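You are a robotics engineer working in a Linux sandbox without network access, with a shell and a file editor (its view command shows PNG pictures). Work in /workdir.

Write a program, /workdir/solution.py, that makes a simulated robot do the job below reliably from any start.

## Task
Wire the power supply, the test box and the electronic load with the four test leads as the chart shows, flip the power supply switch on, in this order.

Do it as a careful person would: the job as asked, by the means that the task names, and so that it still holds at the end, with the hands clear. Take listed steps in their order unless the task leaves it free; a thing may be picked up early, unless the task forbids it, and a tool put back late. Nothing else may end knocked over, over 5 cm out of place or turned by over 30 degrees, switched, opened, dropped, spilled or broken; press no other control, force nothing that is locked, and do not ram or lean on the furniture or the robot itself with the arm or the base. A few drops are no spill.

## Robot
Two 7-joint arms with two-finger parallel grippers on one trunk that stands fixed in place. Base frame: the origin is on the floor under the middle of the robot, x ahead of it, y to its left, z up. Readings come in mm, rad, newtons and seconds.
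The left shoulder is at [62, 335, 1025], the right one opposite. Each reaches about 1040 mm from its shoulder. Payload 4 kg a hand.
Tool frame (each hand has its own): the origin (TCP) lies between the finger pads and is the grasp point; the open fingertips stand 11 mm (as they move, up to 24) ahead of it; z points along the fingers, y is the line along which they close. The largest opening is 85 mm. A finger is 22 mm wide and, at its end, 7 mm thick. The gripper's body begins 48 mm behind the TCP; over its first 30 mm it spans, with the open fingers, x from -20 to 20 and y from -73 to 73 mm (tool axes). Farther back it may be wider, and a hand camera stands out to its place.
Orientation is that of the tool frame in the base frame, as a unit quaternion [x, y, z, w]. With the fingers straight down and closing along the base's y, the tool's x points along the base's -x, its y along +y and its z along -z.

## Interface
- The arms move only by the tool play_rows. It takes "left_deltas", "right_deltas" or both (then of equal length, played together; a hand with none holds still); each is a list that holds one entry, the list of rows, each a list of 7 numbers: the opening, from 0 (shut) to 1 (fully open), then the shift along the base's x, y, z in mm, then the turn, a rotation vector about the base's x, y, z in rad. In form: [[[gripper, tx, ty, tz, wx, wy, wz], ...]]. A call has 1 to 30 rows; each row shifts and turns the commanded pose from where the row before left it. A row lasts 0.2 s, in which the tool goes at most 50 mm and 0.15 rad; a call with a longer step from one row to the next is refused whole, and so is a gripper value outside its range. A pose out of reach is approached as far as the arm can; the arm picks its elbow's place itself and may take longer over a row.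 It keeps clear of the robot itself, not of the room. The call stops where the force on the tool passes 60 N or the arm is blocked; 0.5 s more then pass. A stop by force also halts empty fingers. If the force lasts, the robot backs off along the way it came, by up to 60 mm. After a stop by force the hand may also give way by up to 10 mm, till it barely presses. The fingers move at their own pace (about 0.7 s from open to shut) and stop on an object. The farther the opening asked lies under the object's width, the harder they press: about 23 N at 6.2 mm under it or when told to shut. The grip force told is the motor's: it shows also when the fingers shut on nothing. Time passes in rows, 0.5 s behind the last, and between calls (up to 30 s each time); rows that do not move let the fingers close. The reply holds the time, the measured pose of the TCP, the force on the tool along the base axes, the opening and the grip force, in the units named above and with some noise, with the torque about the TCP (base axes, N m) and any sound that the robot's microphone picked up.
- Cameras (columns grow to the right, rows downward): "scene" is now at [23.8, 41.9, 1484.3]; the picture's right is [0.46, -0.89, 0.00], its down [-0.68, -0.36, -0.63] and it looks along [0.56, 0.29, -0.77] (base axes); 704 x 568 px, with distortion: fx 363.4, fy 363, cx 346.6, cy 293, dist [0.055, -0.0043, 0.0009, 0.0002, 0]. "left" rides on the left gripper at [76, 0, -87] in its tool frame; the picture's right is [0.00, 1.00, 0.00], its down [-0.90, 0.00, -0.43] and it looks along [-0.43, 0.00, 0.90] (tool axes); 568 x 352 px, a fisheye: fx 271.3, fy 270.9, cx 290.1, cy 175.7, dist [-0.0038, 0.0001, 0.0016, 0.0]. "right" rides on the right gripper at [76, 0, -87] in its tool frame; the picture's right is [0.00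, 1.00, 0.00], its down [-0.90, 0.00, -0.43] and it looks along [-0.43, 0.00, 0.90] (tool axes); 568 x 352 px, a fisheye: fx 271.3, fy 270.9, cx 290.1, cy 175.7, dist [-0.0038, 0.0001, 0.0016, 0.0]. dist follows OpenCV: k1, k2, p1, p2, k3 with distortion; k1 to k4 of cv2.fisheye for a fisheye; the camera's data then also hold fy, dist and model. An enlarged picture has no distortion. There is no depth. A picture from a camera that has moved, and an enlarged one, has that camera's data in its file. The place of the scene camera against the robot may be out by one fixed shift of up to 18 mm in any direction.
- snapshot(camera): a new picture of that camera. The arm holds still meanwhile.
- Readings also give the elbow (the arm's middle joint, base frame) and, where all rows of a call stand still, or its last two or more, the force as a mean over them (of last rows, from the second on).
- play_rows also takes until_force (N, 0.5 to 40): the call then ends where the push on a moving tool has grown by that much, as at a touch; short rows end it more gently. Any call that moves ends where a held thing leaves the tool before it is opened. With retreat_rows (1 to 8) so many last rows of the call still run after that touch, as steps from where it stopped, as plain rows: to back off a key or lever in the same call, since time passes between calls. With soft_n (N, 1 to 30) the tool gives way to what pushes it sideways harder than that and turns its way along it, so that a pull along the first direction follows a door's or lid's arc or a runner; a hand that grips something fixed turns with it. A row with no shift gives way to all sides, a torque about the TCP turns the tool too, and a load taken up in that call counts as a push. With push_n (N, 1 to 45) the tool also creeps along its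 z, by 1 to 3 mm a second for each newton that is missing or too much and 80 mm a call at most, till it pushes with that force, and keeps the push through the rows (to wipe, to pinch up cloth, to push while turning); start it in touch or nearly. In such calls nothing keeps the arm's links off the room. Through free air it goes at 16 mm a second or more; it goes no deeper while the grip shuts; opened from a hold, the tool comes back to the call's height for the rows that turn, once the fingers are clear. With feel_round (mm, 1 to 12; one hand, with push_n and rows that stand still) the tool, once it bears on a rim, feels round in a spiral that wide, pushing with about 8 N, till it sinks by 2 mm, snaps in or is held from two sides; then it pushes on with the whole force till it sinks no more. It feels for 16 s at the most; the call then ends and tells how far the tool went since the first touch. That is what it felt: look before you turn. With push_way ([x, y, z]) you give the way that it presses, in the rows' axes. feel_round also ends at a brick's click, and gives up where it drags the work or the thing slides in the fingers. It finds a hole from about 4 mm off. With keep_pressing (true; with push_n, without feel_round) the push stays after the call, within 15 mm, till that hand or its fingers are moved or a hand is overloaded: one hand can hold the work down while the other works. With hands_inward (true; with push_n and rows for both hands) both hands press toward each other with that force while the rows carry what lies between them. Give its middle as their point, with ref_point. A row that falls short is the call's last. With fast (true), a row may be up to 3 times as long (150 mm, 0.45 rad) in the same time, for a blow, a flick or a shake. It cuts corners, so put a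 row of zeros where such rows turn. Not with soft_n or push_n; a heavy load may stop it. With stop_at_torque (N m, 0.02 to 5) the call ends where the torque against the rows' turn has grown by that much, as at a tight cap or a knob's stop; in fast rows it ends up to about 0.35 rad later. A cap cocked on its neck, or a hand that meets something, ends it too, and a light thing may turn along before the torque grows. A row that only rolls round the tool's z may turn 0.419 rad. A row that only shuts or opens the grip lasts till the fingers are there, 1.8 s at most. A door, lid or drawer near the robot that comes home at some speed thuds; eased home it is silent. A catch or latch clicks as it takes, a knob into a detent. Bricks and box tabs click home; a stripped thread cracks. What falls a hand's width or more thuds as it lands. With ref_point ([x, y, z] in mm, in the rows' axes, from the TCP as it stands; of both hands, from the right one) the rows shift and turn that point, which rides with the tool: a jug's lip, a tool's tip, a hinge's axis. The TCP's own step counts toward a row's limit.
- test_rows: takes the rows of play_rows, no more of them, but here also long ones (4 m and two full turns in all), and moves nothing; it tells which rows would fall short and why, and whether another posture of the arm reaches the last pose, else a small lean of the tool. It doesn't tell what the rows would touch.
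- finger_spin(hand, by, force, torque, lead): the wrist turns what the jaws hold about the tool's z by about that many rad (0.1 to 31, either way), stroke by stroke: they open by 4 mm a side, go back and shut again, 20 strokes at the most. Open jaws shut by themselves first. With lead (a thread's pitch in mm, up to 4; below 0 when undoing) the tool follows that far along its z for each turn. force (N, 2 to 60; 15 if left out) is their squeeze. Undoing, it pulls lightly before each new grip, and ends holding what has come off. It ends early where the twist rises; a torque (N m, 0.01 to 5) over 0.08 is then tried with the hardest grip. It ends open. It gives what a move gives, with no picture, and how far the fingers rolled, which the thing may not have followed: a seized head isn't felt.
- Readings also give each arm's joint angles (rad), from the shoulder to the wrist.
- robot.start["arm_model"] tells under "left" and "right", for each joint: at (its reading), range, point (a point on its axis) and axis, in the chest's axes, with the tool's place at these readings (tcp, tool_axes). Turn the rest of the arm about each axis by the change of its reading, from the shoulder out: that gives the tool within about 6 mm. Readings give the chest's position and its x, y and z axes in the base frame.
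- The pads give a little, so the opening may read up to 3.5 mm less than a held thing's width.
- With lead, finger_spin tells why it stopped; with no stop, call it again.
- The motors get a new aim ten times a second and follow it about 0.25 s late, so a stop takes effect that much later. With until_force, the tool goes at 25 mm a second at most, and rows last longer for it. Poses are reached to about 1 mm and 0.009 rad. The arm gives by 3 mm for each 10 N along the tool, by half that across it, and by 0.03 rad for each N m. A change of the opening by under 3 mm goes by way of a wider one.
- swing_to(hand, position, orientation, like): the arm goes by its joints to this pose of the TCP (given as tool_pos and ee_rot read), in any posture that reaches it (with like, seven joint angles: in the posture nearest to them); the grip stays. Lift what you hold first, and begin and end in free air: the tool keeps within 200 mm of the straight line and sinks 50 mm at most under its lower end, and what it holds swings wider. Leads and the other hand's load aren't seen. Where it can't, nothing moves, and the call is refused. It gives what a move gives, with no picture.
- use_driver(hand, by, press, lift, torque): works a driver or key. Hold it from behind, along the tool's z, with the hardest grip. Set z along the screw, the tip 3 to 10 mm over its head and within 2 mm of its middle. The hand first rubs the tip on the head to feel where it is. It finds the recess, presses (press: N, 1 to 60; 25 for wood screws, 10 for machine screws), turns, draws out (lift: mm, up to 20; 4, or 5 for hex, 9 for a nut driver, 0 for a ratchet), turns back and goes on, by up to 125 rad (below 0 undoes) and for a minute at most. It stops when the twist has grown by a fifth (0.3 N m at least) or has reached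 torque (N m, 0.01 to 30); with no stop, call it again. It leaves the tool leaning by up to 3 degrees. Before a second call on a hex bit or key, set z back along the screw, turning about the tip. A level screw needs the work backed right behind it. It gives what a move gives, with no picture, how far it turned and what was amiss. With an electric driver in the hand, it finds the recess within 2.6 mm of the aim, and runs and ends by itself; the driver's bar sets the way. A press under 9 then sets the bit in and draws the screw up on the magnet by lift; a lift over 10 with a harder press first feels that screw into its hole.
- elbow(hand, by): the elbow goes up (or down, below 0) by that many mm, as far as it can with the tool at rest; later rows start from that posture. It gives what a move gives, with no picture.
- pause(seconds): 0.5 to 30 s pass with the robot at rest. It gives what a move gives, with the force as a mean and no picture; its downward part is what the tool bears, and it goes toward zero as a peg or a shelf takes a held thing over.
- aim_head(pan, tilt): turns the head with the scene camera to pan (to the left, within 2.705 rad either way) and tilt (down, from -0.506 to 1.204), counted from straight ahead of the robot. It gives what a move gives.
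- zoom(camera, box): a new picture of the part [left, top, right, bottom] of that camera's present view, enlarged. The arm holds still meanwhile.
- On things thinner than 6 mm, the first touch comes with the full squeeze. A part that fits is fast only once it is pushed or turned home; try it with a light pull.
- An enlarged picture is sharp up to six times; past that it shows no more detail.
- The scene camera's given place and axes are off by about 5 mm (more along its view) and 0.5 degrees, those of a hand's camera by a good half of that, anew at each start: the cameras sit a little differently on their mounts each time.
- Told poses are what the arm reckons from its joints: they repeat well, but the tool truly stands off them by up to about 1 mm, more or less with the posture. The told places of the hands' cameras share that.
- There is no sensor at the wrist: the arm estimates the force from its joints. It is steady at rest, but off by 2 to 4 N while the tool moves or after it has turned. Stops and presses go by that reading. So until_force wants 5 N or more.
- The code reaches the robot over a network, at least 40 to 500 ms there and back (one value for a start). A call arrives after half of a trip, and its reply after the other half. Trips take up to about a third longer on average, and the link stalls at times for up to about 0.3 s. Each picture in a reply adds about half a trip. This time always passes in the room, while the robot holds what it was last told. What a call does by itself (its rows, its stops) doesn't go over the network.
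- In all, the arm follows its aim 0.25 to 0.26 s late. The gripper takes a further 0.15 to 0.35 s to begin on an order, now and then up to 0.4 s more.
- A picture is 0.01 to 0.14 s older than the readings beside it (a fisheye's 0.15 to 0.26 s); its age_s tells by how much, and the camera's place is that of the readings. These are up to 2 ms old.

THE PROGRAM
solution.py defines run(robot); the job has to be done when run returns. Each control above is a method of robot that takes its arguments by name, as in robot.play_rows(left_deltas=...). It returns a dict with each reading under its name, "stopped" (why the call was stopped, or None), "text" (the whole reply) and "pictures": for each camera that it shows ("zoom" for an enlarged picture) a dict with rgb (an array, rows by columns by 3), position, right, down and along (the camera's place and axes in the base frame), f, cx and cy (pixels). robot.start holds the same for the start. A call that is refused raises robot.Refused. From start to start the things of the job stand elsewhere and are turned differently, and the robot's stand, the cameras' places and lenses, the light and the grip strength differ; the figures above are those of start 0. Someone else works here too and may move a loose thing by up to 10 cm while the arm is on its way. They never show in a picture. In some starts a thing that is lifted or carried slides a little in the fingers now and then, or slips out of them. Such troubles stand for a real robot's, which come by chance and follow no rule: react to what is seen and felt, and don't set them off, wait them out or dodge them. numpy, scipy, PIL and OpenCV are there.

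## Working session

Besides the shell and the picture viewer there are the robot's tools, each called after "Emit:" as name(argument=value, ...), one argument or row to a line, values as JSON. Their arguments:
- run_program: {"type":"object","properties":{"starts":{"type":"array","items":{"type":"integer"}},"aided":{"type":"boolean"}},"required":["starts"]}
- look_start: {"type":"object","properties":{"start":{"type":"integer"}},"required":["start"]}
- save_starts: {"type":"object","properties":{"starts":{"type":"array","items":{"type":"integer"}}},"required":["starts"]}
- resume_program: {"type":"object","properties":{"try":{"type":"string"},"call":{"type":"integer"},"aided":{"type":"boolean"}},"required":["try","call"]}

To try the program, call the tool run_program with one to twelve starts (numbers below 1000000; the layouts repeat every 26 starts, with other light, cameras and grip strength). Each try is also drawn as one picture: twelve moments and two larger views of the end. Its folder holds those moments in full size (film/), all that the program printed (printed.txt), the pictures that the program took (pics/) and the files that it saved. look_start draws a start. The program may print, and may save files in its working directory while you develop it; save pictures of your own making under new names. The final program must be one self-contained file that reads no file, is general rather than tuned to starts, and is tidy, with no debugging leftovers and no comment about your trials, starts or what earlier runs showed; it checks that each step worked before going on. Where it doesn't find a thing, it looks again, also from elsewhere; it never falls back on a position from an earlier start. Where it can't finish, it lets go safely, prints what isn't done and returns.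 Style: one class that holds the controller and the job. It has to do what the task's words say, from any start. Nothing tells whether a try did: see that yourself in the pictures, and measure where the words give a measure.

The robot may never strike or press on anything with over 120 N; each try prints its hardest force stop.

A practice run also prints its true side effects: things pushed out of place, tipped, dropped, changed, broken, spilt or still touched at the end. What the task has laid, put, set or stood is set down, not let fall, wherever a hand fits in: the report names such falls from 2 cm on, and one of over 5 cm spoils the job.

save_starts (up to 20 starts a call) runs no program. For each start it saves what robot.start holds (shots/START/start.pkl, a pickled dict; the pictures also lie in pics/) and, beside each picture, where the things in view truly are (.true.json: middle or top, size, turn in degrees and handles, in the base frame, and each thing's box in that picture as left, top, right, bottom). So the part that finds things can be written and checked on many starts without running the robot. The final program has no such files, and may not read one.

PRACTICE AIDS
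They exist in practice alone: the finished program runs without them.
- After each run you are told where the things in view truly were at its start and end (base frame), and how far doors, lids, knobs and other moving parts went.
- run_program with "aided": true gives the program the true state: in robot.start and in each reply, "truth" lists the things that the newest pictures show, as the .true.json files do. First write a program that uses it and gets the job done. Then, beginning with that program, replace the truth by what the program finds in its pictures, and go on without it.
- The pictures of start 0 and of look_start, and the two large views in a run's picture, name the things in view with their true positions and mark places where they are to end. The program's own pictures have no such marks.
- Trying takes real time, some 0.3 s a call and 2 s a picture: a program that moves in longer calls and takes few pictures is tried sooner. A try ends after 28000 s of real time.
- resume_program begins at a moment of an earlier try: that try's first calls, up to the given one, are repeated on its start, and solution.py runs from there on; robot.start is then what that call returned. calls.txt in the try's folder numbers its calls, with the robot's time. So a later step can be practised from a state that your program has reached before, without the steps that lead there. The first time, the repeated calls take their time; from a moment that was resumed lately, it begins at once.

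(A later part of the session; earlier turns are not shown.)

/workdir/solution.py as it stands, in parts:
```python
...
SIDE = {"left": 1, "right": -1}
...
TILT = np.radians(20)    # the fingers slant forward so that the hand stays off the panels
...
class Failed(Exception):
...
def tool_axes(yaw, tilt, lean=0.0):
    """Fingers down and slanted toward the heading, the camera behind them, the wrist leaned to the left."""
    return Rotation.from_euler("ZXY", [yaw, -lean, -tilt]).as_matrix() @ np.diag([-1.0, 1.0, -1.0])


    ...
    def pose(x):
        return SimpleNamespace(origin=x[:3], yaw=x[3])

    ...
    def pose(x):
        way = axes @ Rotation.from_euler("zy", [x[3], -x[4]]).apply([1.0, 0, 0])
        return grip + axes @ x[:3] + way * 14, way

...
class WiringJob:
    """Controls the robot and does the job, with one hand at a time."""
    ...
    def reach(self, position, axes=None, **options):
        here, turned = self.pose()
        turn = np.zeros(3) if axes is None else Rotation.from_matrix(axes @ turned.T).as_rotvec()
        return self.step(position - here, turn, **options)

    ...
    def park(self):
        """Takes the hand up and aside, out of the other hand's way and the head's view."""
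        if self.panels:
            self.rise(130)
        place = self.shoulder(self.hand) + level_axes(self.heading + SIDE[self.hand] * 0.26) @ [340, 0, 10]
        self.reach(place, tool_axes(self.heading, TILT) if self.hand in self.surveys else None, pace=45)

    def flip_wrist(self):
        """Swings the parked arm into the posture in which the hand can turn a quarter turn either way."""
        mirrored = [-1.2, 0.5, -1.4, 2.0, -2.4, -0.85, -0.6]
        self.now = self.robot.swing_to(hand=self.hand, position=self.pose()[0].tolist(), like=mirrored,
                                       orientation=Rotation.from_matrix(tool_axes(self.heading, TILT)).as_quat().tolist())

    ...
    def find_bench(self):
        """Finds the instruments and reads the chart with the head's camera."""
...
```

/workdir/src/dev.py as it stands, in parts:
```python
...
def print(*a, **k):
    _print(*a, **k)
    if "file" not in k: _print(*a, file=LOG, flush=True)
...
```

Emit:
resume_program(
  try="015_start108",
  call=115,
)

```text
start 108: the program ran to its end; ended at 217 s after 28 calls; force stops 0; side effects: test red lead b is still touched; test supply is still touched; picture: runs/016_start108/film.png
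truly, at the start (base frame, mm): black test lead middle [490.0, 123.0, 743.0]; black plug middle [587.0, 166.0, 746.0], turned -84.0 degrees; black plug middle [600.0, 105.0, 746.0], turned -84.0 degrees; red test lead middle [528.0, 31.0, 743.0]; red plug middle [638.0, 56.0, 746.0], turned -93.0 degrees; red plug middle [627.0, -5.0, 746.0], turned -93.0 degrees; blue test lead middle [495.0, -147.0, 743.0]; blue plug middle [567.0, -68.0, 746.0], turned -59.0 degrees; blue plug middle [602.0, -119.0, 746.0], turned -59.0 degrees; yellow test lead middle [467.0, -234.0, 743.0]; yellow plug middle [576.0, -208.0, 746.0], turned -92.0 degrees; yellow plug middle [567.0, -269.0, 746.0], turned -92.0 degrees; power supply switch middle [676.0, 222.0, 782.0], turned to -12.0 degrees (shut -12.0, open 12.0); new tip middle [535.0, 355.0, 783.0], turned -90.0 degrees; burnt tip middle [615.0, 355.0, 783.0], turned -90.0 degrees; tip stand middle [575.0, 355.0, 751.0], turned 0.0 degrees
truly, at the end (base frame, mm): black test lead middle [577.0, 87.0, 762.0]; black plug middle [663.0, 148.0, 782.0], turned -90.0 degrees; black plug middle [690.0, 33.0, 782.0], turned -94.0 degrees; red test lead middle [577.0, 120.0, 765.0]; red plug middle [667.0, 188.0, 782.0], turned -90.0 degrees; red plug middle [686.0, 66.0, 782.0], turned -92.0 degrees; blue test lead middle [495.0, -147.0, 743.0]; blue plug middle [567.0, -68.0, 746.0], turned -59.0 degrees; blue plug middle [602.0, -119.0, 746.0], turned -59.0 degrees; yellow test lead middle [467.0, -234.0, 743.0]; yellow plug middle [576.0, -208.0, 746.0], turned -92.0 degrees; yellow plug middle [567.0, -269.0, 746.0], turned -92.0 degrees; power supply switch middle [676.0, 222.0, 782.0], turned to -12.0 degrees (shut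 -12.0, open 12.0); power supply middle [748.0, 173.0, 792.0], turned -90.0 degrees; test box middle [772.0, -24.0, 801.0], turned -94.0 degrees; burnt tip middle [615.0, 355.0, 783.0], turned -90.0 degrees
truly, parts that move: power supply switch turns from -12 (shut) to 12 (open) degrees: -12 at the start, -12 to -12 on the way, -12 at the end
joints [0.09, 1.03, -0.76, 1.35, -2.03, -0.88, -1.13]
plain
   [ 0.3 -0.3  0. ] [-8.5  1.4  2. ] [0.1 0.1 0.2] 
   [ 0.4 -0.5 -0.1] [-11.6   2.3   2.8] [0.3 0.1 0.5] 
   [ 0.6 -0.8 -0.1] [-16.3   2.7   4. ] [0.2 0.2 0.7] 
   [ 1.2 -1.  -0.2] [-20.1   3.    4.8] [0.3 0.2 1.1] 
 at [-0.1 -0.2 -0.3] [-0.9 -0.8 -0.7]
comp
   [ 0.2 -0.5 -0.3] [-7.7  1.2  2.3] [-0.1  0.2  0.3] 
   [ 0.2 -0.5 -0.2] [-9.9  1.   1.1] [-0.1  0.2  0.5] 
   [ 0.6 -0.7 -0.2] [-13.6   1.9   2. ] [-0.   0.2  0.7] 
   [ 0.7 -0.8 -0.2] [-18.2   2.3   1.8] [-0.1  0.3  0.9] 
 at [-2.1 -0.   0. ] [-0.3 -2.3 -0.3]
soft
   [-0.9 -0.1  0.2] [-2.5  3.6  2.4] [-0.1  0.2  0.1] 
   [0.  0.  0.2] [-4.3  3.6  1.9] [-0.1  0.2  0.1] 
   [ 0.3 -0.2  0.1] [-6.6  4.5  2.6] [0.  0.2 0.4] 
   [ 0.6 -0.7 -0.2] [-11.6   4.8   4. ] [0.1 0.2 0.6] 
   [ 1.  -0.8 -0.3] [-14.1   5.2   4.1] [0.3 0.2 0.9] 
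   [ 1.  -0.8 -0.3] [-14.9   5.4   4.6] [0.3 0.2 0.9] 
 at [-0.1 -0.4 -0.2] [-0.4  0.2 -1. ]
push_n
   [ 0.8 -1.  -0.4] [-15.5   2.3   4.7] [0.2 0.1 0.8]
```

```bash
cd /workdir && cat src/p*.py > solution.py && cat >> solution.py <<'E'

def run(robot):
    j = WiringJob(robot)
    for j.hand in SIDE: j.park()
    j.find_bench(); out = open("reach.txt", "w")
    for hand, ys in (("left", (250, 100, -40, -110)), ("right", (-350, -200, -50, 60))):
        j.hand = hand; j.flip_wrist()
        print(hand, np.round(robot.start["arm_model"][hand]["range"], 2).tolist(), file=out)
        j.reach(np.array([560, ys[1], 960.0]), tool_axes(0, TILT))
        def test(p, axes):
            here, turned = j.pose()
            r = robot.test_rows(**{hand + "_deltas": [[[0.3, *(np.array(p) - here).tolist(), *Rotation.from_matrix(axes @ turned.T).as_rotvec().tolist()]]]})
            return r["text"]
        for y in ys:
            for x in (450, 600, 720):
                for yaw in (-110, -80, -40, 0, 40, 80, 110):
                    print(hand, x, y, "yaw", yaw, "|", test([x, y, 770], tool_axes(np.radians(yaw), TILT)).replace("\n", " "), file=out)
            for lean in (-14, 14):
                print(hand, 725, y, "lean", lean, "|", test([725, y, 802], tool_axes(0, TILT, np.radians(lean))).replace("\n", " "), file=out)
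        j.park()
E
```

```text
(no output)
```

Emit:
run_program(
  starts=[114],
  aided=true,
)

```text
start 114: the program ran to its end; ended at 50 s after 196 calls; force stops 0; side effects: none; picture: runs/017_start114/film.png
truly, at the start (base frame, mm): black test lead middle [549.0, 72.0, 743.0]; black plug middle [638.0, 129.0, 746.0], turned -74.0 degrees; black plug middle [661.0, 71.0, 746.0], turned -75.0 degrees; red test lead middle [522.0, -41.0, 743.0]; red plug middle [628.0, -4.0, 746.0], turned -86.0 degrees; red plug middle [624.0, -66.0, 746.0], turned -86.0 degrees; blue test lead middle [533.0, -209.0, 743.0]; blue plug middle [637.0, -184.0, 746.0], turned -94.0 degrees; blue plug middle [637.0, -247.0, 746.0], turned -94.0 degrees; yellow test lead middle [547.0, -322.0, 743.0]; yellow plug middle [654.0, -292.0, 746.0], turned -90.0 degrees; yellow plug middle [648.0, -354.0, 746.0], turned -90.0 degrees; power supply switch middle [728.0, 121.0, 782.0], turned to -12.0 degrees (shut -12.0, open 12.0); new tip middle [585.0, 255.0, 783.0], turned -90.0 degrees; burnt tip middle [665.0, 255.0, 783.0], turned -90.0 degrees; tip stand middle [625.0, 255.0, 751.0], turned 0.0 degrees
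truly, at the end (base frame, mm): black test lead middle [549.0, 72.0, 743.0]; black plug middle [638.0, 129.0, 746.0], turned -74.0 degrees; black plug middle [661.0, 71.0, 746.0], turned -75.0 degrees; red test lead middle [522.0, -41.0, 743.0]; red plug middle [628.0, -4.0, 746.0], turned -86.0 degrees; red plug middle [624.0, -66.0, 746.0], turned -86.0 degrees; blue test lead middle [533.0, -209.0, 743.0]; blue plug middle [637.0, -184.0, 746.0], turned -94.0 degrees; blue plug middle [637.0, -247.0, 746.0], turned -94.0 degrees; yellow test lead middle [547.0, -322.0, 743.0]; yellow plug middle [654.0, -292.0, 746.0], turned -90.0 degrees; yellow plug middle [648.0, -354.0, 746.0], turned -90.0 degrees; power supply switch middle [728.0, 121.0, 782.0], turned to -12.0 degrees (shut -12.0, open 12.0); tip sleeve middle [540.0, 420.0, 760.0], turned -90.0 degrees; sleeve nut middle [540.0, 350.0, 747.0], turned -90.0 degrees; new tip middle [585.0, 255.0, 783.0], turned -90.0 degrees
truly, parts that move: power supply switch turns from -12 (shut) to 12 (open) degrees: -12 at the start, -12 to -12 on the way, -12 at the end
```

```bash
cd /workdir && head -3 runs/017_start114/reach.txt | cut -c1-420; cut -d'|' -f2 runs/017_start114/reach.txt | sed 's/[0-9.]\+/N/g' | cut -c1-200 | sort | uniq -c | sort -rn | head -8
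```

```text
left [[-3.05, 3.05], [-2.2, 2.2], [-3.05, 3.05], [0.03, 2.53], [-3.05, 3.05], [-2.04, 2.04], [-3.05, 3.05]]
left 450 250 yaw -110 | every row is in reach
left 450 250 yaw -80 | every row is in reach
    166  every row is in reach
      9  left hand would fall short: row N (row N: joint N at its end (N is at the shoulder); short by N mm and N rad; no clear posture reaches the last pose from here; it does with the tool turned by [-N, -N
      5  right hand would fall short: row N (row N: joint N at its end (N is at the shoulder); short by N mm and N rad; no clear posture reaches the last pose from here; it does with the tool turned by [N, -N
      2  left hand would fall short: row N (row N: joint N at its end (N is at the shoulder); short by N mm and N rad; no clear posture reaches the last pose from here)
      1 right [[-N, N], [-N, N], [-N, N], [N, N], [-N, N], [-N, N], [-N, N]]
      1 left [[-N, N], [-N, N], [-N, N], [N, N], [-N, N], [-N, N], [-N, N]]
      1  right hand would fall short: row N (row N: joint N at its end (N is at the shoulder); short by N mm and N rad; no clear posture reaches the last pose from here)
      1  left hand would fall short: row N (row N: joint N at its end (N is at the shoulder); short by N mm and N rad; no clear posture reaches the last pose from here; it does with the tool turned by [N, -N,
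```

```bash
cd /workdir && wc -l src/*.py && cat build.sh && cat src/p0_head.py
```

```text
  138 src/dev.py
  292 src/p0_head.py
  162 src/p1_plug.py
  588 src/p2_job.py
 1180 total
#!/bin/sh
cd /workdir
if [ "$1" = dev ]; then cat src/p*.py src/dev.py > solution.py; else cat src/p*.py > solution.py; fi
python3 -m py_compile solution.py && wc -l solution.py
"""Wire the power supply, the test box and the electronic load as the chart shows, then switch the supply on.

Lengths are in mm and angles in rad, in the robot's base frame. A plug's pose is the middle of its barrel's
front face and the way its pin points. A panel's pose is its leftmost socket and the heading into the panel.
"""
import itertools
from types import SimpleNamespace

import cv2
import numpy as np
from scipy.optimize import least_squares
from scipy.spatial.transform import Rotation

UP = np.array([0.0, 0.0, 1.0])
SIDE = {"left": 1, "right": -1}

# The ten sockets from left to right, as on the chart: instrument, place along its panel, red or not, label.
SOCKETS = [("supply", 0, True, "+"), ("supply", 40, False, "-"),
           ("box", 0, True, "IN+"), ("box", 34, False, "IN-"), ("box", 68, True, "A+"),
           ("box", 102, False, "A-"), ("box", 136, True, "B+"), ("box", 170, False, "B-"),
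           ("load", 0, False, "-"), ("load", 40, True, "+")]
HOUSINGS = {"supply": (-54, 82, 104), "box": (-23, 193, 122), "load": (-42, 94, 104)}  # from, to, height
SOCKET_HEIGHT, SOCKET_RADIUS = 42.0, 8.5
UNDER_KNOB = 1           # the socket next to the supply's knob
ROCKER = -34.0           # the rocker's pivot along the supply's panel
PIN, BARREL, BOOT, PLUG_RADIUS, CABLE = 16.0, 28.0, 10.0, 6.4, 4.0

TILT = np.radians(20)    # the fingers slant forward so that the hand stays off the panels
HOLD = np.array([23.0, 0.0, -20.2])  # from the TCP to a held plug's front: ahead, to the left, up
FINGER_CORNER = np.array([-11.0, 0.0, 24.0])  # the shut fingertips' leading corner, in the tool's axes
FINGER_DROP = 26.5       # from the TCP down to the slanted fingers' lowest corner
FULL_OPENING, NARROW_OPENING = 85.0, 22.0
FINGER_EDGE = 0.1        # a hand camera sees the gripper beyond this slope below its middle
GIVE = 0.55              # of the arm, in mm for each newton along a plug
WORK_MARGIN = 100.0      # the leads are looked for up to so far beside the instruments
STANDOFF = PIN + 24      # from a panel to a held plug's front, for aiming


class Failed(Exception):
    """A step did not work."""


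def unit(v):
    return v / np.linalg.norm(v, axis=-1, keepdims=True)


def wrap(angle):
    return (angle + np.pi) % (2 * np.pi) - np.pi


def level_axes(yaw):
    """Columns: ahead, to the left and up, for a heading."""
    return Rotation.from_euler("z", yaw).as_matrix()


def tool_axes(yaw, tilt, lean=0.0):
    """Fingers down and slanted toward the heading, the camera behind them, the wrist leaned to the left."""
    return Rotation.from_euler("ZXY", [yaw, -lean, -tilt]).as_matrix() @ np.diag([-1.0, 1.0, -1.0])


def panel_point(panel, along, out=0.0, up=0.0):
    """The point so far to the right of a panel's first socket, in front of it and above it."""
    return panel.origin + level_axes(panel.yaw) @ np.array([-out, -along, up])


def make_view(picture):
    u, _, vt = np.linalg.svd(np.array([picture[k] for k in ("right", "down", "along")], float).T)
    return SimpleNamespace(rgb=np.asarray(picture["rgb"], np.float32), place=np.array(picture["position"], float),
                           axes=u @ vt, focal=np.array([picture["f"], picture.get("fy", picture["f"])]),
                           centre=np.array([picture["cx"], picture["cy"]]), model=picture.get("model"),
                           dist=np.array(picture.get("dist", []), float))


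def remounted(view, error):
    """A view with its camera shifted and turned, in its own axes, by the error of its mount."""
    return SimpleNamespace(**{**vars(view), "place": view.place + view.axes @ error[:3],
                              "axes": view.axes @ Rotation.from_rotvec(error[3:]).as_matrix()})


def scale_at(view, point):
    """Pixels for each mm, at a point in a view."""
    offset = point - view.place
    return view.focal[0] / (np.linalg.norm(offset) if view.model == "fisheye" else offset @ view.axes[:, 2])


def project(view, points):
    """Pixels of points in a view."""
    q = (np.asarray(points, float) - view.place) @ view.axes
    if view.model == "fisheye":
        radius = np.linalg.norm(q[..., :2], axis=-1, keepdims=True) + 1e-9
        t = np.arctan2(radius, q[..., 2:])
        flat = q[..., :2] / radius * t * (1 + sum(k * t ** (2 * i + 2) for i, k in enumerate(view.dist)))
    else:
        flat = q[..., :2] / np.maximum(q[..., 2:], 1e-3)
    return flat * view.focal + view.centre


def rays(view, pixels):
    """Unit directions through pixels of a view."""
    flat = (np.asarray(pixels, float) - view.centre) / view.focal
    if view.model == "fisheye":
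        flat = cv2.fisheye.undistortPoints(flat.reshape(-1, 1, 2), np.eye(3), view.dist).reshape(flat.shape)
    return unit(np.concatenate([flat, np.ones_like(flat[..., :1])], -1) @ view.axes.T)


def on_plane(view, pixels, point, normal):
    d = rays(view, pixels)
    return view.place + d * (((point - view.place) @ normal) / (d @ normal))[..., None]


def pick(image, pixels):
    """Values of an image at an array of pixels; nan outside it."""
    pixels = np.asarray(pixels, np.float32)
    grid = pixels.reshape(-1, pixels.shape[-2], 2)
    values = cv2.remap(image, grid, None, cv2.INTER_LINEAR, borderValue=(np.nan,) * 4)
    return values.reshape(pixels.shape[:-1] + image.shape[2:])


def disc(diameter):
    return cv2.getStructuringElement(cv2.MORPH_ELLIPSE, (int(diameter) | 1,) * 2)


def find_dots(view, size):
    """Round red or black marks on a light ground, about size pixels across; also the view's ink (1 = ground)."""
    image = cv2.GaussianBlur(view.rgb, (0, 0), 0.6)
    ground = cv2.morphologyEx(image, cv2.MORPH_CLOSE, np.ones((int(1.7 * size) | 1,) * 2, np.uint8))
    ink = (image + 1) / (ground + 1)
    dots = []
    for level in (0.55, 0.45, 0.65):
        mask = (ink.min(2) < level).astype(np.uint8)
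        _, labels, stats, _ = cv2.connectedComponentsWithStats(1 - mask, connectivity=4)
        mask[stats[labels, cv2.CC_STAT_AREA] < 0.2 * size ** 2] = 1
        mask = cv2.morphologyEx(mask, cv2.MORPH_OPEN, disc(0.3 * size))
        for outline in cv2.findContours(mask, cv2.RETR_LIST, cv2.CHAIN_APPROX_NONE)[0]:
            if len(outline) < 14:
                continue
            centre, (short, long), turn = cv2.fitEllipse(outline)
            fill = cv2.contourArea(outline) / (np.pi * short * long / 4 + 1e-6)
            if not (0.4 * size < long < 1.6 * size and short > 0.35 * long and fill > 0.9):
                continue
            if any(np.linalg.norm(d.pixel - centre) < long / 2 for d in dots):
                continue
            a = np.linspace(0, 2 * np.pi, 16, endpoint=False)
            rim = np.c_[(short + 1) * np.cos(a), (long + 1) * np.sin(a)] / 2 @ level_axes(np.radians(turn))[:2, :2].T
            inner, face, outer = (np.median(pick(ink, centre + k * rim), 0) for k in (0.08, 0.65, 1.4))
            if face[1] < 0.55 and outer.min() > 0.7:
                dots.append(SimpleNamespace(pixel=np.array(centre), size=long, red=face[0] > 1.8 * face[1] + 0.05,
                                            hollow=inner[0] < 0.75 * face[0]))
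    return dots, ink


def find_rows(view, dots):
    """All runs of six evenly spaced dots on a line that go red, black, red, black, red, black."""
    if len(dots) < 6:
        return []
    q = rays(view, [d.pixel for d in dots]) @ view.axes
    flat = q[:, :2] / q[:, 2:] * view.focal
    red = np.array([d.red for d in dots])
    rows = []
    for first, second in itertools.product(np.flatnonzero(red), np.flatnonzero(~red)):
        row = [first, second]
        if not 1.1 < np.linalg.norm(dots[first].pixel - dots[second].pixel) / dots[first].size < 3.2:
            continue
        while len(row) < 6:
            step = flat[row[-1]] - flat[row[-2]]
            off = (flat - flat[row[-1]] - step) @ np.array([step, [-step[1], step[0]]]).T / (step @ step)
            miss = np.hypot(off[:, 0] / 0.3, off[:, 1] / 0.1) + (red == red[row[-1]])
            if miss.min() >= 1:
                break
            row.append(miss.argmin())
        if len(row) == 6:
            rows.append([dots[i] for i in row])
    return rows


def find_panels(view, size):
    """The poses of those instruments whose sockets a view shows; the test box has to be among them."""
    dots, _ = find_dots(view, size)
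    rows = [r for r in find_rows(view, dots) if sum(d.hollow for d in r[::2]) >= 2]
    if len(rows) != 1:
        return {}
    pixels = np.array([d.pixel for d in rows[0]])
    places = [s[1] for s in SOCKETS if s[0] == "box"]
    ends = on_plane(view, pixels[[0, -1]], view.place - UP, UP) - view.place
    ends *= places[-1] / np.linalg.norm(ends[1] - ends[0])

    def pose(x):
        return SimpleNamespace(origin=x[:3], yaw=x[3])

    fit = least_squares(lambda x: (project(view, [panel_point(pose(x), a) for a in places]) - pixels).ravel(),
                        [*(view.place + ends[0]), np.arctan2(*(ends[1] - ends[0])[1::-1]) + np.pi / 2])
    if np.abs(fit.fun).max() > 0.15 * size:
        return {}
    panels = {"box": pose(fit.x)}
    spots = on_plane(view, [d.pixel for d in dots], fit.x[:3], UP)
    for i, j in itertools.permutations(range(len(dots)), 2):
        step = spots[j] - spots[i]
        yaw = np.arctan2(step[1], step[0]) + np.pi / 2
        deep, left, _ = (spots[i] - fit.x[:3]) @ level_axes(fit.x[3])
        if abs(np.linalg.norm(step) - 40) > 4 or abs(wrap(yaw - fit.x[3])) > 0.5 or abs(deep) > 100:
            continue
        if 70 < left < 300 and dots[i].red and dots[i].hollow and not dots[j].red:
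            panels["supply"] = pose([spots[i][0], spots[i][1], spots[i][2], yaw] * np.ones(4))
        if 200 < -left < 430 and dots[j].red and dots[j].hollow and not dots[i].red:
            panels["load"] = pose([spots[i][0], spots[i][1], spots[i][2], yaw] * np.ones(4))
    return panels


def read_chart(view, size):
    """The wiring that the chart in a view shows, as colour -> its two sockets; None if it is not readable."""
    dots, ink = find_dots(view, size)
    inks = {"red": (0.9, 0.2, 0.2), "yellow": (0.95, 0.8, 0.2), "blue": (0.2, 0.4, 0.9), "black": (0.2, 0.2, 0.2),
            None: (0.95, 0.95, 0.95)}
    for row in find_rows(view, dots):
        step = (row[-1].pixel - row[0].pixel) / 5
        frame = np.array([step, [-step[1], step[0]]])
        spots = [(d.pixel - row[0].pixel) @ frame.T / (step @ step) for d in dots]
        line = sorted((i for i, s in enumerate(spots) if abs(s[1]) < 0.2 and -5 < s[0] < 10), key=lambda i: spots[i][0])
        if [dots[i].red for i in line] != [s[2] for s in SOCKETS]:
            continue
        wiring = {}
        for socket, i in enumerate(line):
            paths = np.linspace(0.5, 1.3, 15)[:, None] * np.c_[np.linspace(-0.4, 0.4, 33), np.ones(33)][:, None]
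            seen = np.nan_to_num(np.median(pick(ink, dots[i].pixel + paths @ frame), 1), nan=1.0)
            darkest = seen[seen.min(1).argmin()]
            colour = min(inks, key=lambda c: np.linalg.norm(darkest - inks[c]))
            if colour:
                wiring.setdefault(colour, []).append(socket)
        if len(wiring) == 4 and all(len(ends) == 2 for ends in wiring.values()):
            return wiring
    return None


def socket_pixel(view, middle, yaw, share):
    """The exact pixel of a socket near middle, from its disc's rim; None unless that share of the rim is seen."""
    a = np.linspace(0, 2 * np.pi, 60, endpoint=False)
    spokes, radii = np.c_[np.cos(a), np.sin(a)], np.arange(5.0, 11.6, 0.1)
    across = np.array([-level_axes(yaw)[:, 1], UP])
    for _ in range(3):
        pale = pick(view.rgb, project(view, middle + (spokes[:, None] * radii[:, None]) @ across))[..., 1:].min(-1)
        dark, light = pale[:, :12].mean(1), np.max(pale[:, 30:], 1)
        rise = pale > ((dark + light) / 2)[:, None]
        good = (light > 1.6 * dark) & (light > 0.6 * np.nanmax([0, *light])) & ~rise[:, 0]
        if good.mean() < 0.6 * share:
            return None
        rim = spokes[good] * radii[rise[good].argmax(1)][:, None]
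        fit = least_squares(lambda x: np.r_[np.linalg.norm(rim - x[:2], axis=1) - x[2], x[2] - SOCKET_RADIUS],
                            [0, 0, SOCKET_RADIUS], loss="cauchy", f_scale=0.2)
        middle = middle + fit.x[:2] @ across
    if (np.abs(fit.fun) < 0.4).sum() < share * len(a) or abs(fit.x[2] - SOCKET_RADIUS) > 1:
        return None
    return project(view, middle)


def socket_point(panels, socket, out=0.0, up=0.0):
    return panel_point(panels[SOCKETS[socket][0]], SOCKETS[socket][1], out, up)


def sight_sockets(view, panels):
    """Socket -> its exact pixel, for those sockets that a view shows near their expected places."""
    middle = on_plane(view, np.array(view.rgb.shape[1::-1]) / 2, panels["box"].origin, UP)
    size = 2 * SOCKET_RADIUS * scale_at(view, middle)
    dots, pixels = find_dots(view, size)[0], {}
    for socket, (instrument, _, red, _) in enumerate(SOCKETS):
        expected = socket_point(panels, socket)
        for dot in dots:
            if dot.red == red and np.linalg.norm(dot.pixel - project(view, expected)) < 0.9 * size:
                near = on_plane(view, dot.pixel, expected, view.axes[:, 2])
                pixel = socket_pixel(view, near, panels[instrument].yaw, 0.6)
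                if pixel is not None:
                    pixels[socket] = pixel
    return pixels


def calibrate(sightings, panels, height, height_doubt):
    """The panels' poses and the mount's error that fit (view, socket, pixel) sightings best, and the misfit."""
    names = list(panels)

    def poses(x):
        return {name: SimpleNamespace(origin=panels[name].origin * [1, 1, 0] + [*(x[7:9] + p[:2]), x[6]],
                                      yaw=panels[name].yaw + p[2]) for name, p in zip(names, x[9:].reshape(-1, 3))}

    def misfits(x):
        points = [socket_point(poses(x), socket) for _, socket, _ in sightings]
        return np.ravel([(project(remounted(view, x[:6]), point) - pixel) / scale_at(view, point)
                         for (view, _, pixel), point in zip(sightings, points)])

    guess = np.r_[np.zeros(6), height, np.zeros(2 + 3 * len(names))]
    doubt = np.r_[[4] * 3, [0.008] * 3, height_doubt, [30] * 2, [5, 5, 0.015] * len(names)]
    x = least_squares(lambda x: np.r_[misfits(x) / 0.3, (x - guess) / doubt], guess, loss="soft_l1", x_scale=doubt).x
    return poses(x), x[:6], np.sqrt(np.mean(misfits(x) ** 2))
```

```bash
cd /workdir && cat src/p1_plug.py
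```

```text
def ground_map(view, centre, yaw, half, step):
    """A view redrawn as seen from straight above, at the height of centre; rows run ahead, columns to the left."""
    ahead, left = np.meshgrid(*(np.arange(-h, h + step / 2, step) for h in half), indexing="ij")
    points = centre + np.stack([ahead, left, 0 * ahead], -1) @ level_axes(yaw).T
    return points, project(view, points)


def colour_masks(image, usable):
    """How much each place of a ground map looks like each lead, from 0 to 1, judged against the mat."""
    mat = np.median(image[usable], 0)
    red, green, blue = np.moveaxis(np.log((np.nan_to_num(image) + 6) / (mat + 6)), -1, 0)
    shade = np.where(usable, green, 0.0).astype(np.float32)
    shade -= cv2.morphologyEx(cv2.GaussianBlur(shade, (0, 0), 1.5), cv2.MORPH_CLOSE, disc(25))

    def ramp(value, low, high):
        return np.clip((value - low) / (high - low), 0, 1)

    masks = {"red": ramp(red - green, 0.65, 1.0), "blue": ramp(blue - green, 0.25, 0.5),
             "yellow": ramp(green - blue, 0.3, 0.7)}
    coloured = cv2.dilate(np.maximum.reduce(list(masks.values())), disc(5))
    masks["black"] = np.minimum(ramp(red - green - 0.4 * shade, 0.2, 0.4), ramp(-shade, 0.1, 0.3)) * (1 - coloured)
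    return {colour: (mask * usable).astype(np.float32) for colour, mask in masks.items()}


def patch(back, front, inner, outer):
    """Points (along, across) that fill a strip on both sides of a plug's axis."""
    along, across = np.meshgrid(np.linspace(back, front, 10), np.linspace(inner, outer, 4))
    return np.c_[np.tile(along.ravel(), 2), np.r_[across.ravel(), -across.ravel()]]


def find_plugs(masks, colour):
    """Plugs of a colour on a ground map of 1 mm a pixel, as (score, row, column, turn), the best first."""
    own = masks[colour]
    hidden = np.maximum.reduce([m for c, m in masks.items() if c != colour])
    soft = cv2.GaussianBlur(np.dstack([own, hidden]), (0, 0), 0.8)
    parts = [(patch(-BARREL + 1, -1, 0.7, 5.3), 0.8), (patch(-BARREL - BOOT - 8, -BARREL - 2, 0.2, 1.4), 0.2),
             (patch(-BARREL - 3, 2, 7.7, 10), -0.4), (patch(2.5, 9, 0.5, 5), -0.3),
             (patch(-BARREL - BOOT, -BARREL - 3, 5, 7), -0.2)]
    shape = np.vstack([p for p, _ in parts]) + [BARREL / 2, 0]
    weights = np.concatenate([np.full(len(p), w / len(p)) for p, w in parts])

    def rate(poses):
        cos, sin = np.cos(poses[:, 2:]), np.sin(poses[:, 2:])
        rows = poses[:, :1] + shape[:, 0] * cos - shape[:, 1] * sin
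        columns = poses[:, 1:2] + shape[:, 0] * sin + shape[:, 1] * cos
        seen = np.nan_to_num(pick(soft, np.stack([columns, rows], -1)))
        return seen[..., 0] @ weights + 0.6 * seen[..., 1] @ np.maximum(weights, 0)

    thick = cv2.GaussianBlur(own, (0, 0), 5)
    found = []
    for _ in range(14):
        row, column = np.unravel_index(thick.argmax(), thick.shape)
        if thick[row, column] < 0.42:
            break
        cv2.circle(thick, (int(column), int(row)), 14, 0, -1)
        poses = np.array(list(itertools.product(row + np.arange(-9, 10, 3), column + np.arange(-9, 10, 3),
                                                np.arange(-np.pi, np.pi, np.pi / 18))))
        best = poses[rate(poses).argmax()]
        for size in (1.5, 0.7, 0.3):
            poses = best + np.array(list(itertools.product(range(-2, 3), repeat=3))) * size * [1, 1, 0.04]
            scores = rate(poses)
            best = poses[scores.argmax()]
        found.append((scores.max(), *best))
    plugs = []
    for score, row, column, turn in sorted(found, reverse=True):
        if score > 0.62 and all(np.hypot(row - r, column - c) > 12.5 for _, r, c, _ in plugs):
            plugs.append((score, row, column, turn))
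    return [(s, r + BARREL / 2 * np.cos(t), c + BARREL / 2 * np.sin(t), t) for s, r, c, t in plugs]


def plug_edges(view, front, way):
    """Pixels and normals of the edges that a camera behind and above a plug sees."""
    toward = view.place - front
    toward = unit(toward - way * (toward @ way))
    side = np.cross(way, toward)

    def arc(at, radius, start, end, count):
        a = np.radians(np.linspace(start, end, count))[:, None]
        return front + way * at + radius * (np.cos(a) * toward + np.sin(a) * side)

    tip = front + way * (PIN - 1.5)
    beyond = unit(np.cross(side, view.place - tip))
    beyond *= np.sign(beyond @ way)
    a, k = np.radians(np.linspace(-45, 45, 12))[:, None], np.linspace(0.2, 0.9, 8)[:, None]
    pin_shows = (tip - front - PLUG_RADIUS * toward) @ beyond > -1.2
    curves = [tip + 1.55 * (np.cos(a) * beyond + np.sin(a) * side) if pin_shows else arc(0, PLUG_RADIUS, -18, 18, 12),
              arc(1 - BARREL, PLUG_RADIUS, -65, 65, 12), arc(-BARREL, PLUG_RADIUS - 0.95, -65, 65, 12),
              arc(-BARREL, 3.95, -65, 65, 12), arc(-BARREL - BOOT, 2.76, -65, 65, 10)]
    for sign in (1, -1):
        curves += [arc(0, PLUG_RADIUS, 22 * sign, 62 * sign, 10), arc(1 - BARREL, PLUG_RADIUS, 92 * sign, 128 * sign, 8),
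                   front - way * (BARREL + BOOT * k) + sign * side * (3.95 - 1.19 * k)]
    pixels = [project(view, c) for c in curves]
    tangents = unit(np.vstack([np.gradient(p, axis=0) for p in pixels]))
    return np.vstack(pixels), np.c_[-tangents[:, 1], tangents[:, 0]]


def edge_meter(view):
    """A function that tells from 0 to 1 how much of an edge the view has at pixels, across their normals."""
    image = np.log(cv2.GaussianBlur(view.rgb, (0, 0), 1.2) + 25)

    def strength(pixels, normals):
        step = np.linalg.norm(pick(image, pixels + 1.5 * normals) - pick(image, pixels - 1.5 * normals), axis=-1)
        return np.nan_to_num(step / (step + 0.12))

    return strength


def fit_plug(view, front, axes):
    """Where a plug truly is that should be at front and point along the first of axes: (front, way, quality)."""
    strength, size = edge_meter(view), np.array(view.rgb.shape[1::-1])
    grip = front - axes[:, 0] * 14

    def pose(x):
        way = axes @ Rotation.from_euler("zy", [x[3], -x[4]]).apply([1.0, 0, 0])
        return grip + axes @ x[:3] + way * 14, way

    everywhere = np.dstack(np.meshgrid(*map(np.arange, size)))
    wide, high = (int(k * scale_at(view, grip)) for k in (2.5, 9))
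    maps = [np.pad(strength(everywhere, np.array([np.cos(a), np.sin(a)])), ((high,), (wide,)))
            for a in np.arange(8) * np.pi / 8]

    def slide(x):
        pixels, normals = plug_edges(view, *pose(x))
        pixels = np.clip(np.round(pixels), 0, size - 1).astype(int)
        ways = np.round(np.arctan2(normals[:, 1], normals[:, 0]) / np.pi * 8).astype(int) % 8
        scores = np.mean([maps[k][v:v + 2 * high + 1, u:u + 2 * wide + 1] for (u, v), k in zip(pixels, ways)], 0)
        down, across = np.unravel_index(scores.argmax(), scores.shape)
        at = grip + axes @ x[:3]
        moved = on_plane(view, project(view, at) + [across - wide, down - high], at, view.axes[:, 2])
        return scores.max(), np.r_[(moved - grip) @ axes, x[3:]]

    def settle(x):
        for reach in (4, 3, 2):
            pixels, normals = plug_edges(view, *pose(x))
            offsets = np.arange(-reach, reach + 0.1, 0.25)
            found = strength(pixels + offsets[:, None, None] * normals, normals)
            best = (found * np.exp(-0.15 * (offsets[:, None] / reach) ** 2)).argmax(0)
            targets, weights = pixels + offsets[best][:, None] * normals, found.max(0)
            x = least_squares(lambda x: np.r_[((plug_edges(view, *pose(x))[0] - targets) * normals).sum(1) * weights,
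                                              x / [10, 10, 10, 0.05, 1]],
                              x, loss="soft_l1", f_scale=0.4, x_scale=[1, 1, 1, 0.03, 0.03], max_nfev=8).x
        return strength(*plug_edges(view, *pose(x))).mean(), x

    sight = unit(grip - view.place) @ axes
    starts = [slide(np.r_[sight * depth, 0, pitch])
              for depth in np.arange(-9, 10, 3) for pitch in np.radians(np.arange(-22, 25, 2))]
    quality, x = max((settle(x) for _, x in sorted(starts, key=lambda s: -s[0])[:4]), key=lambda s: s[0])
    return (*pose(x), quality)


def plug_in_socket(view, socket, yaw):
    """How far a plug stands out of a socket, and how sure it is that one is there."""
    strength, axes = edge_meter(view), level_axes(yaw)
    sight = unit(socket - view.place)
    shifts = np.arange(-2, 2.1, 0.1)[:, None, None] * scale_at(view, socket) * np.array([1, 0])
    best = (0.0, 0.0)
    for gap, depth, sag in itertools.product(np.arange(-2, PIN - 2, 0.2), (-3, 0, 3), (0, 0.04, 0.08)):
        way = axes @ unit(np.array([1, 0, sag]))
        pixels, normals = plug_edges(view, socket + depth * sight - gap * way, way)
        best = max(best, (strength(pixels[12:] + shifts, normals[12:]).mean(1).max(), gap))
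    return best[::-1]
```

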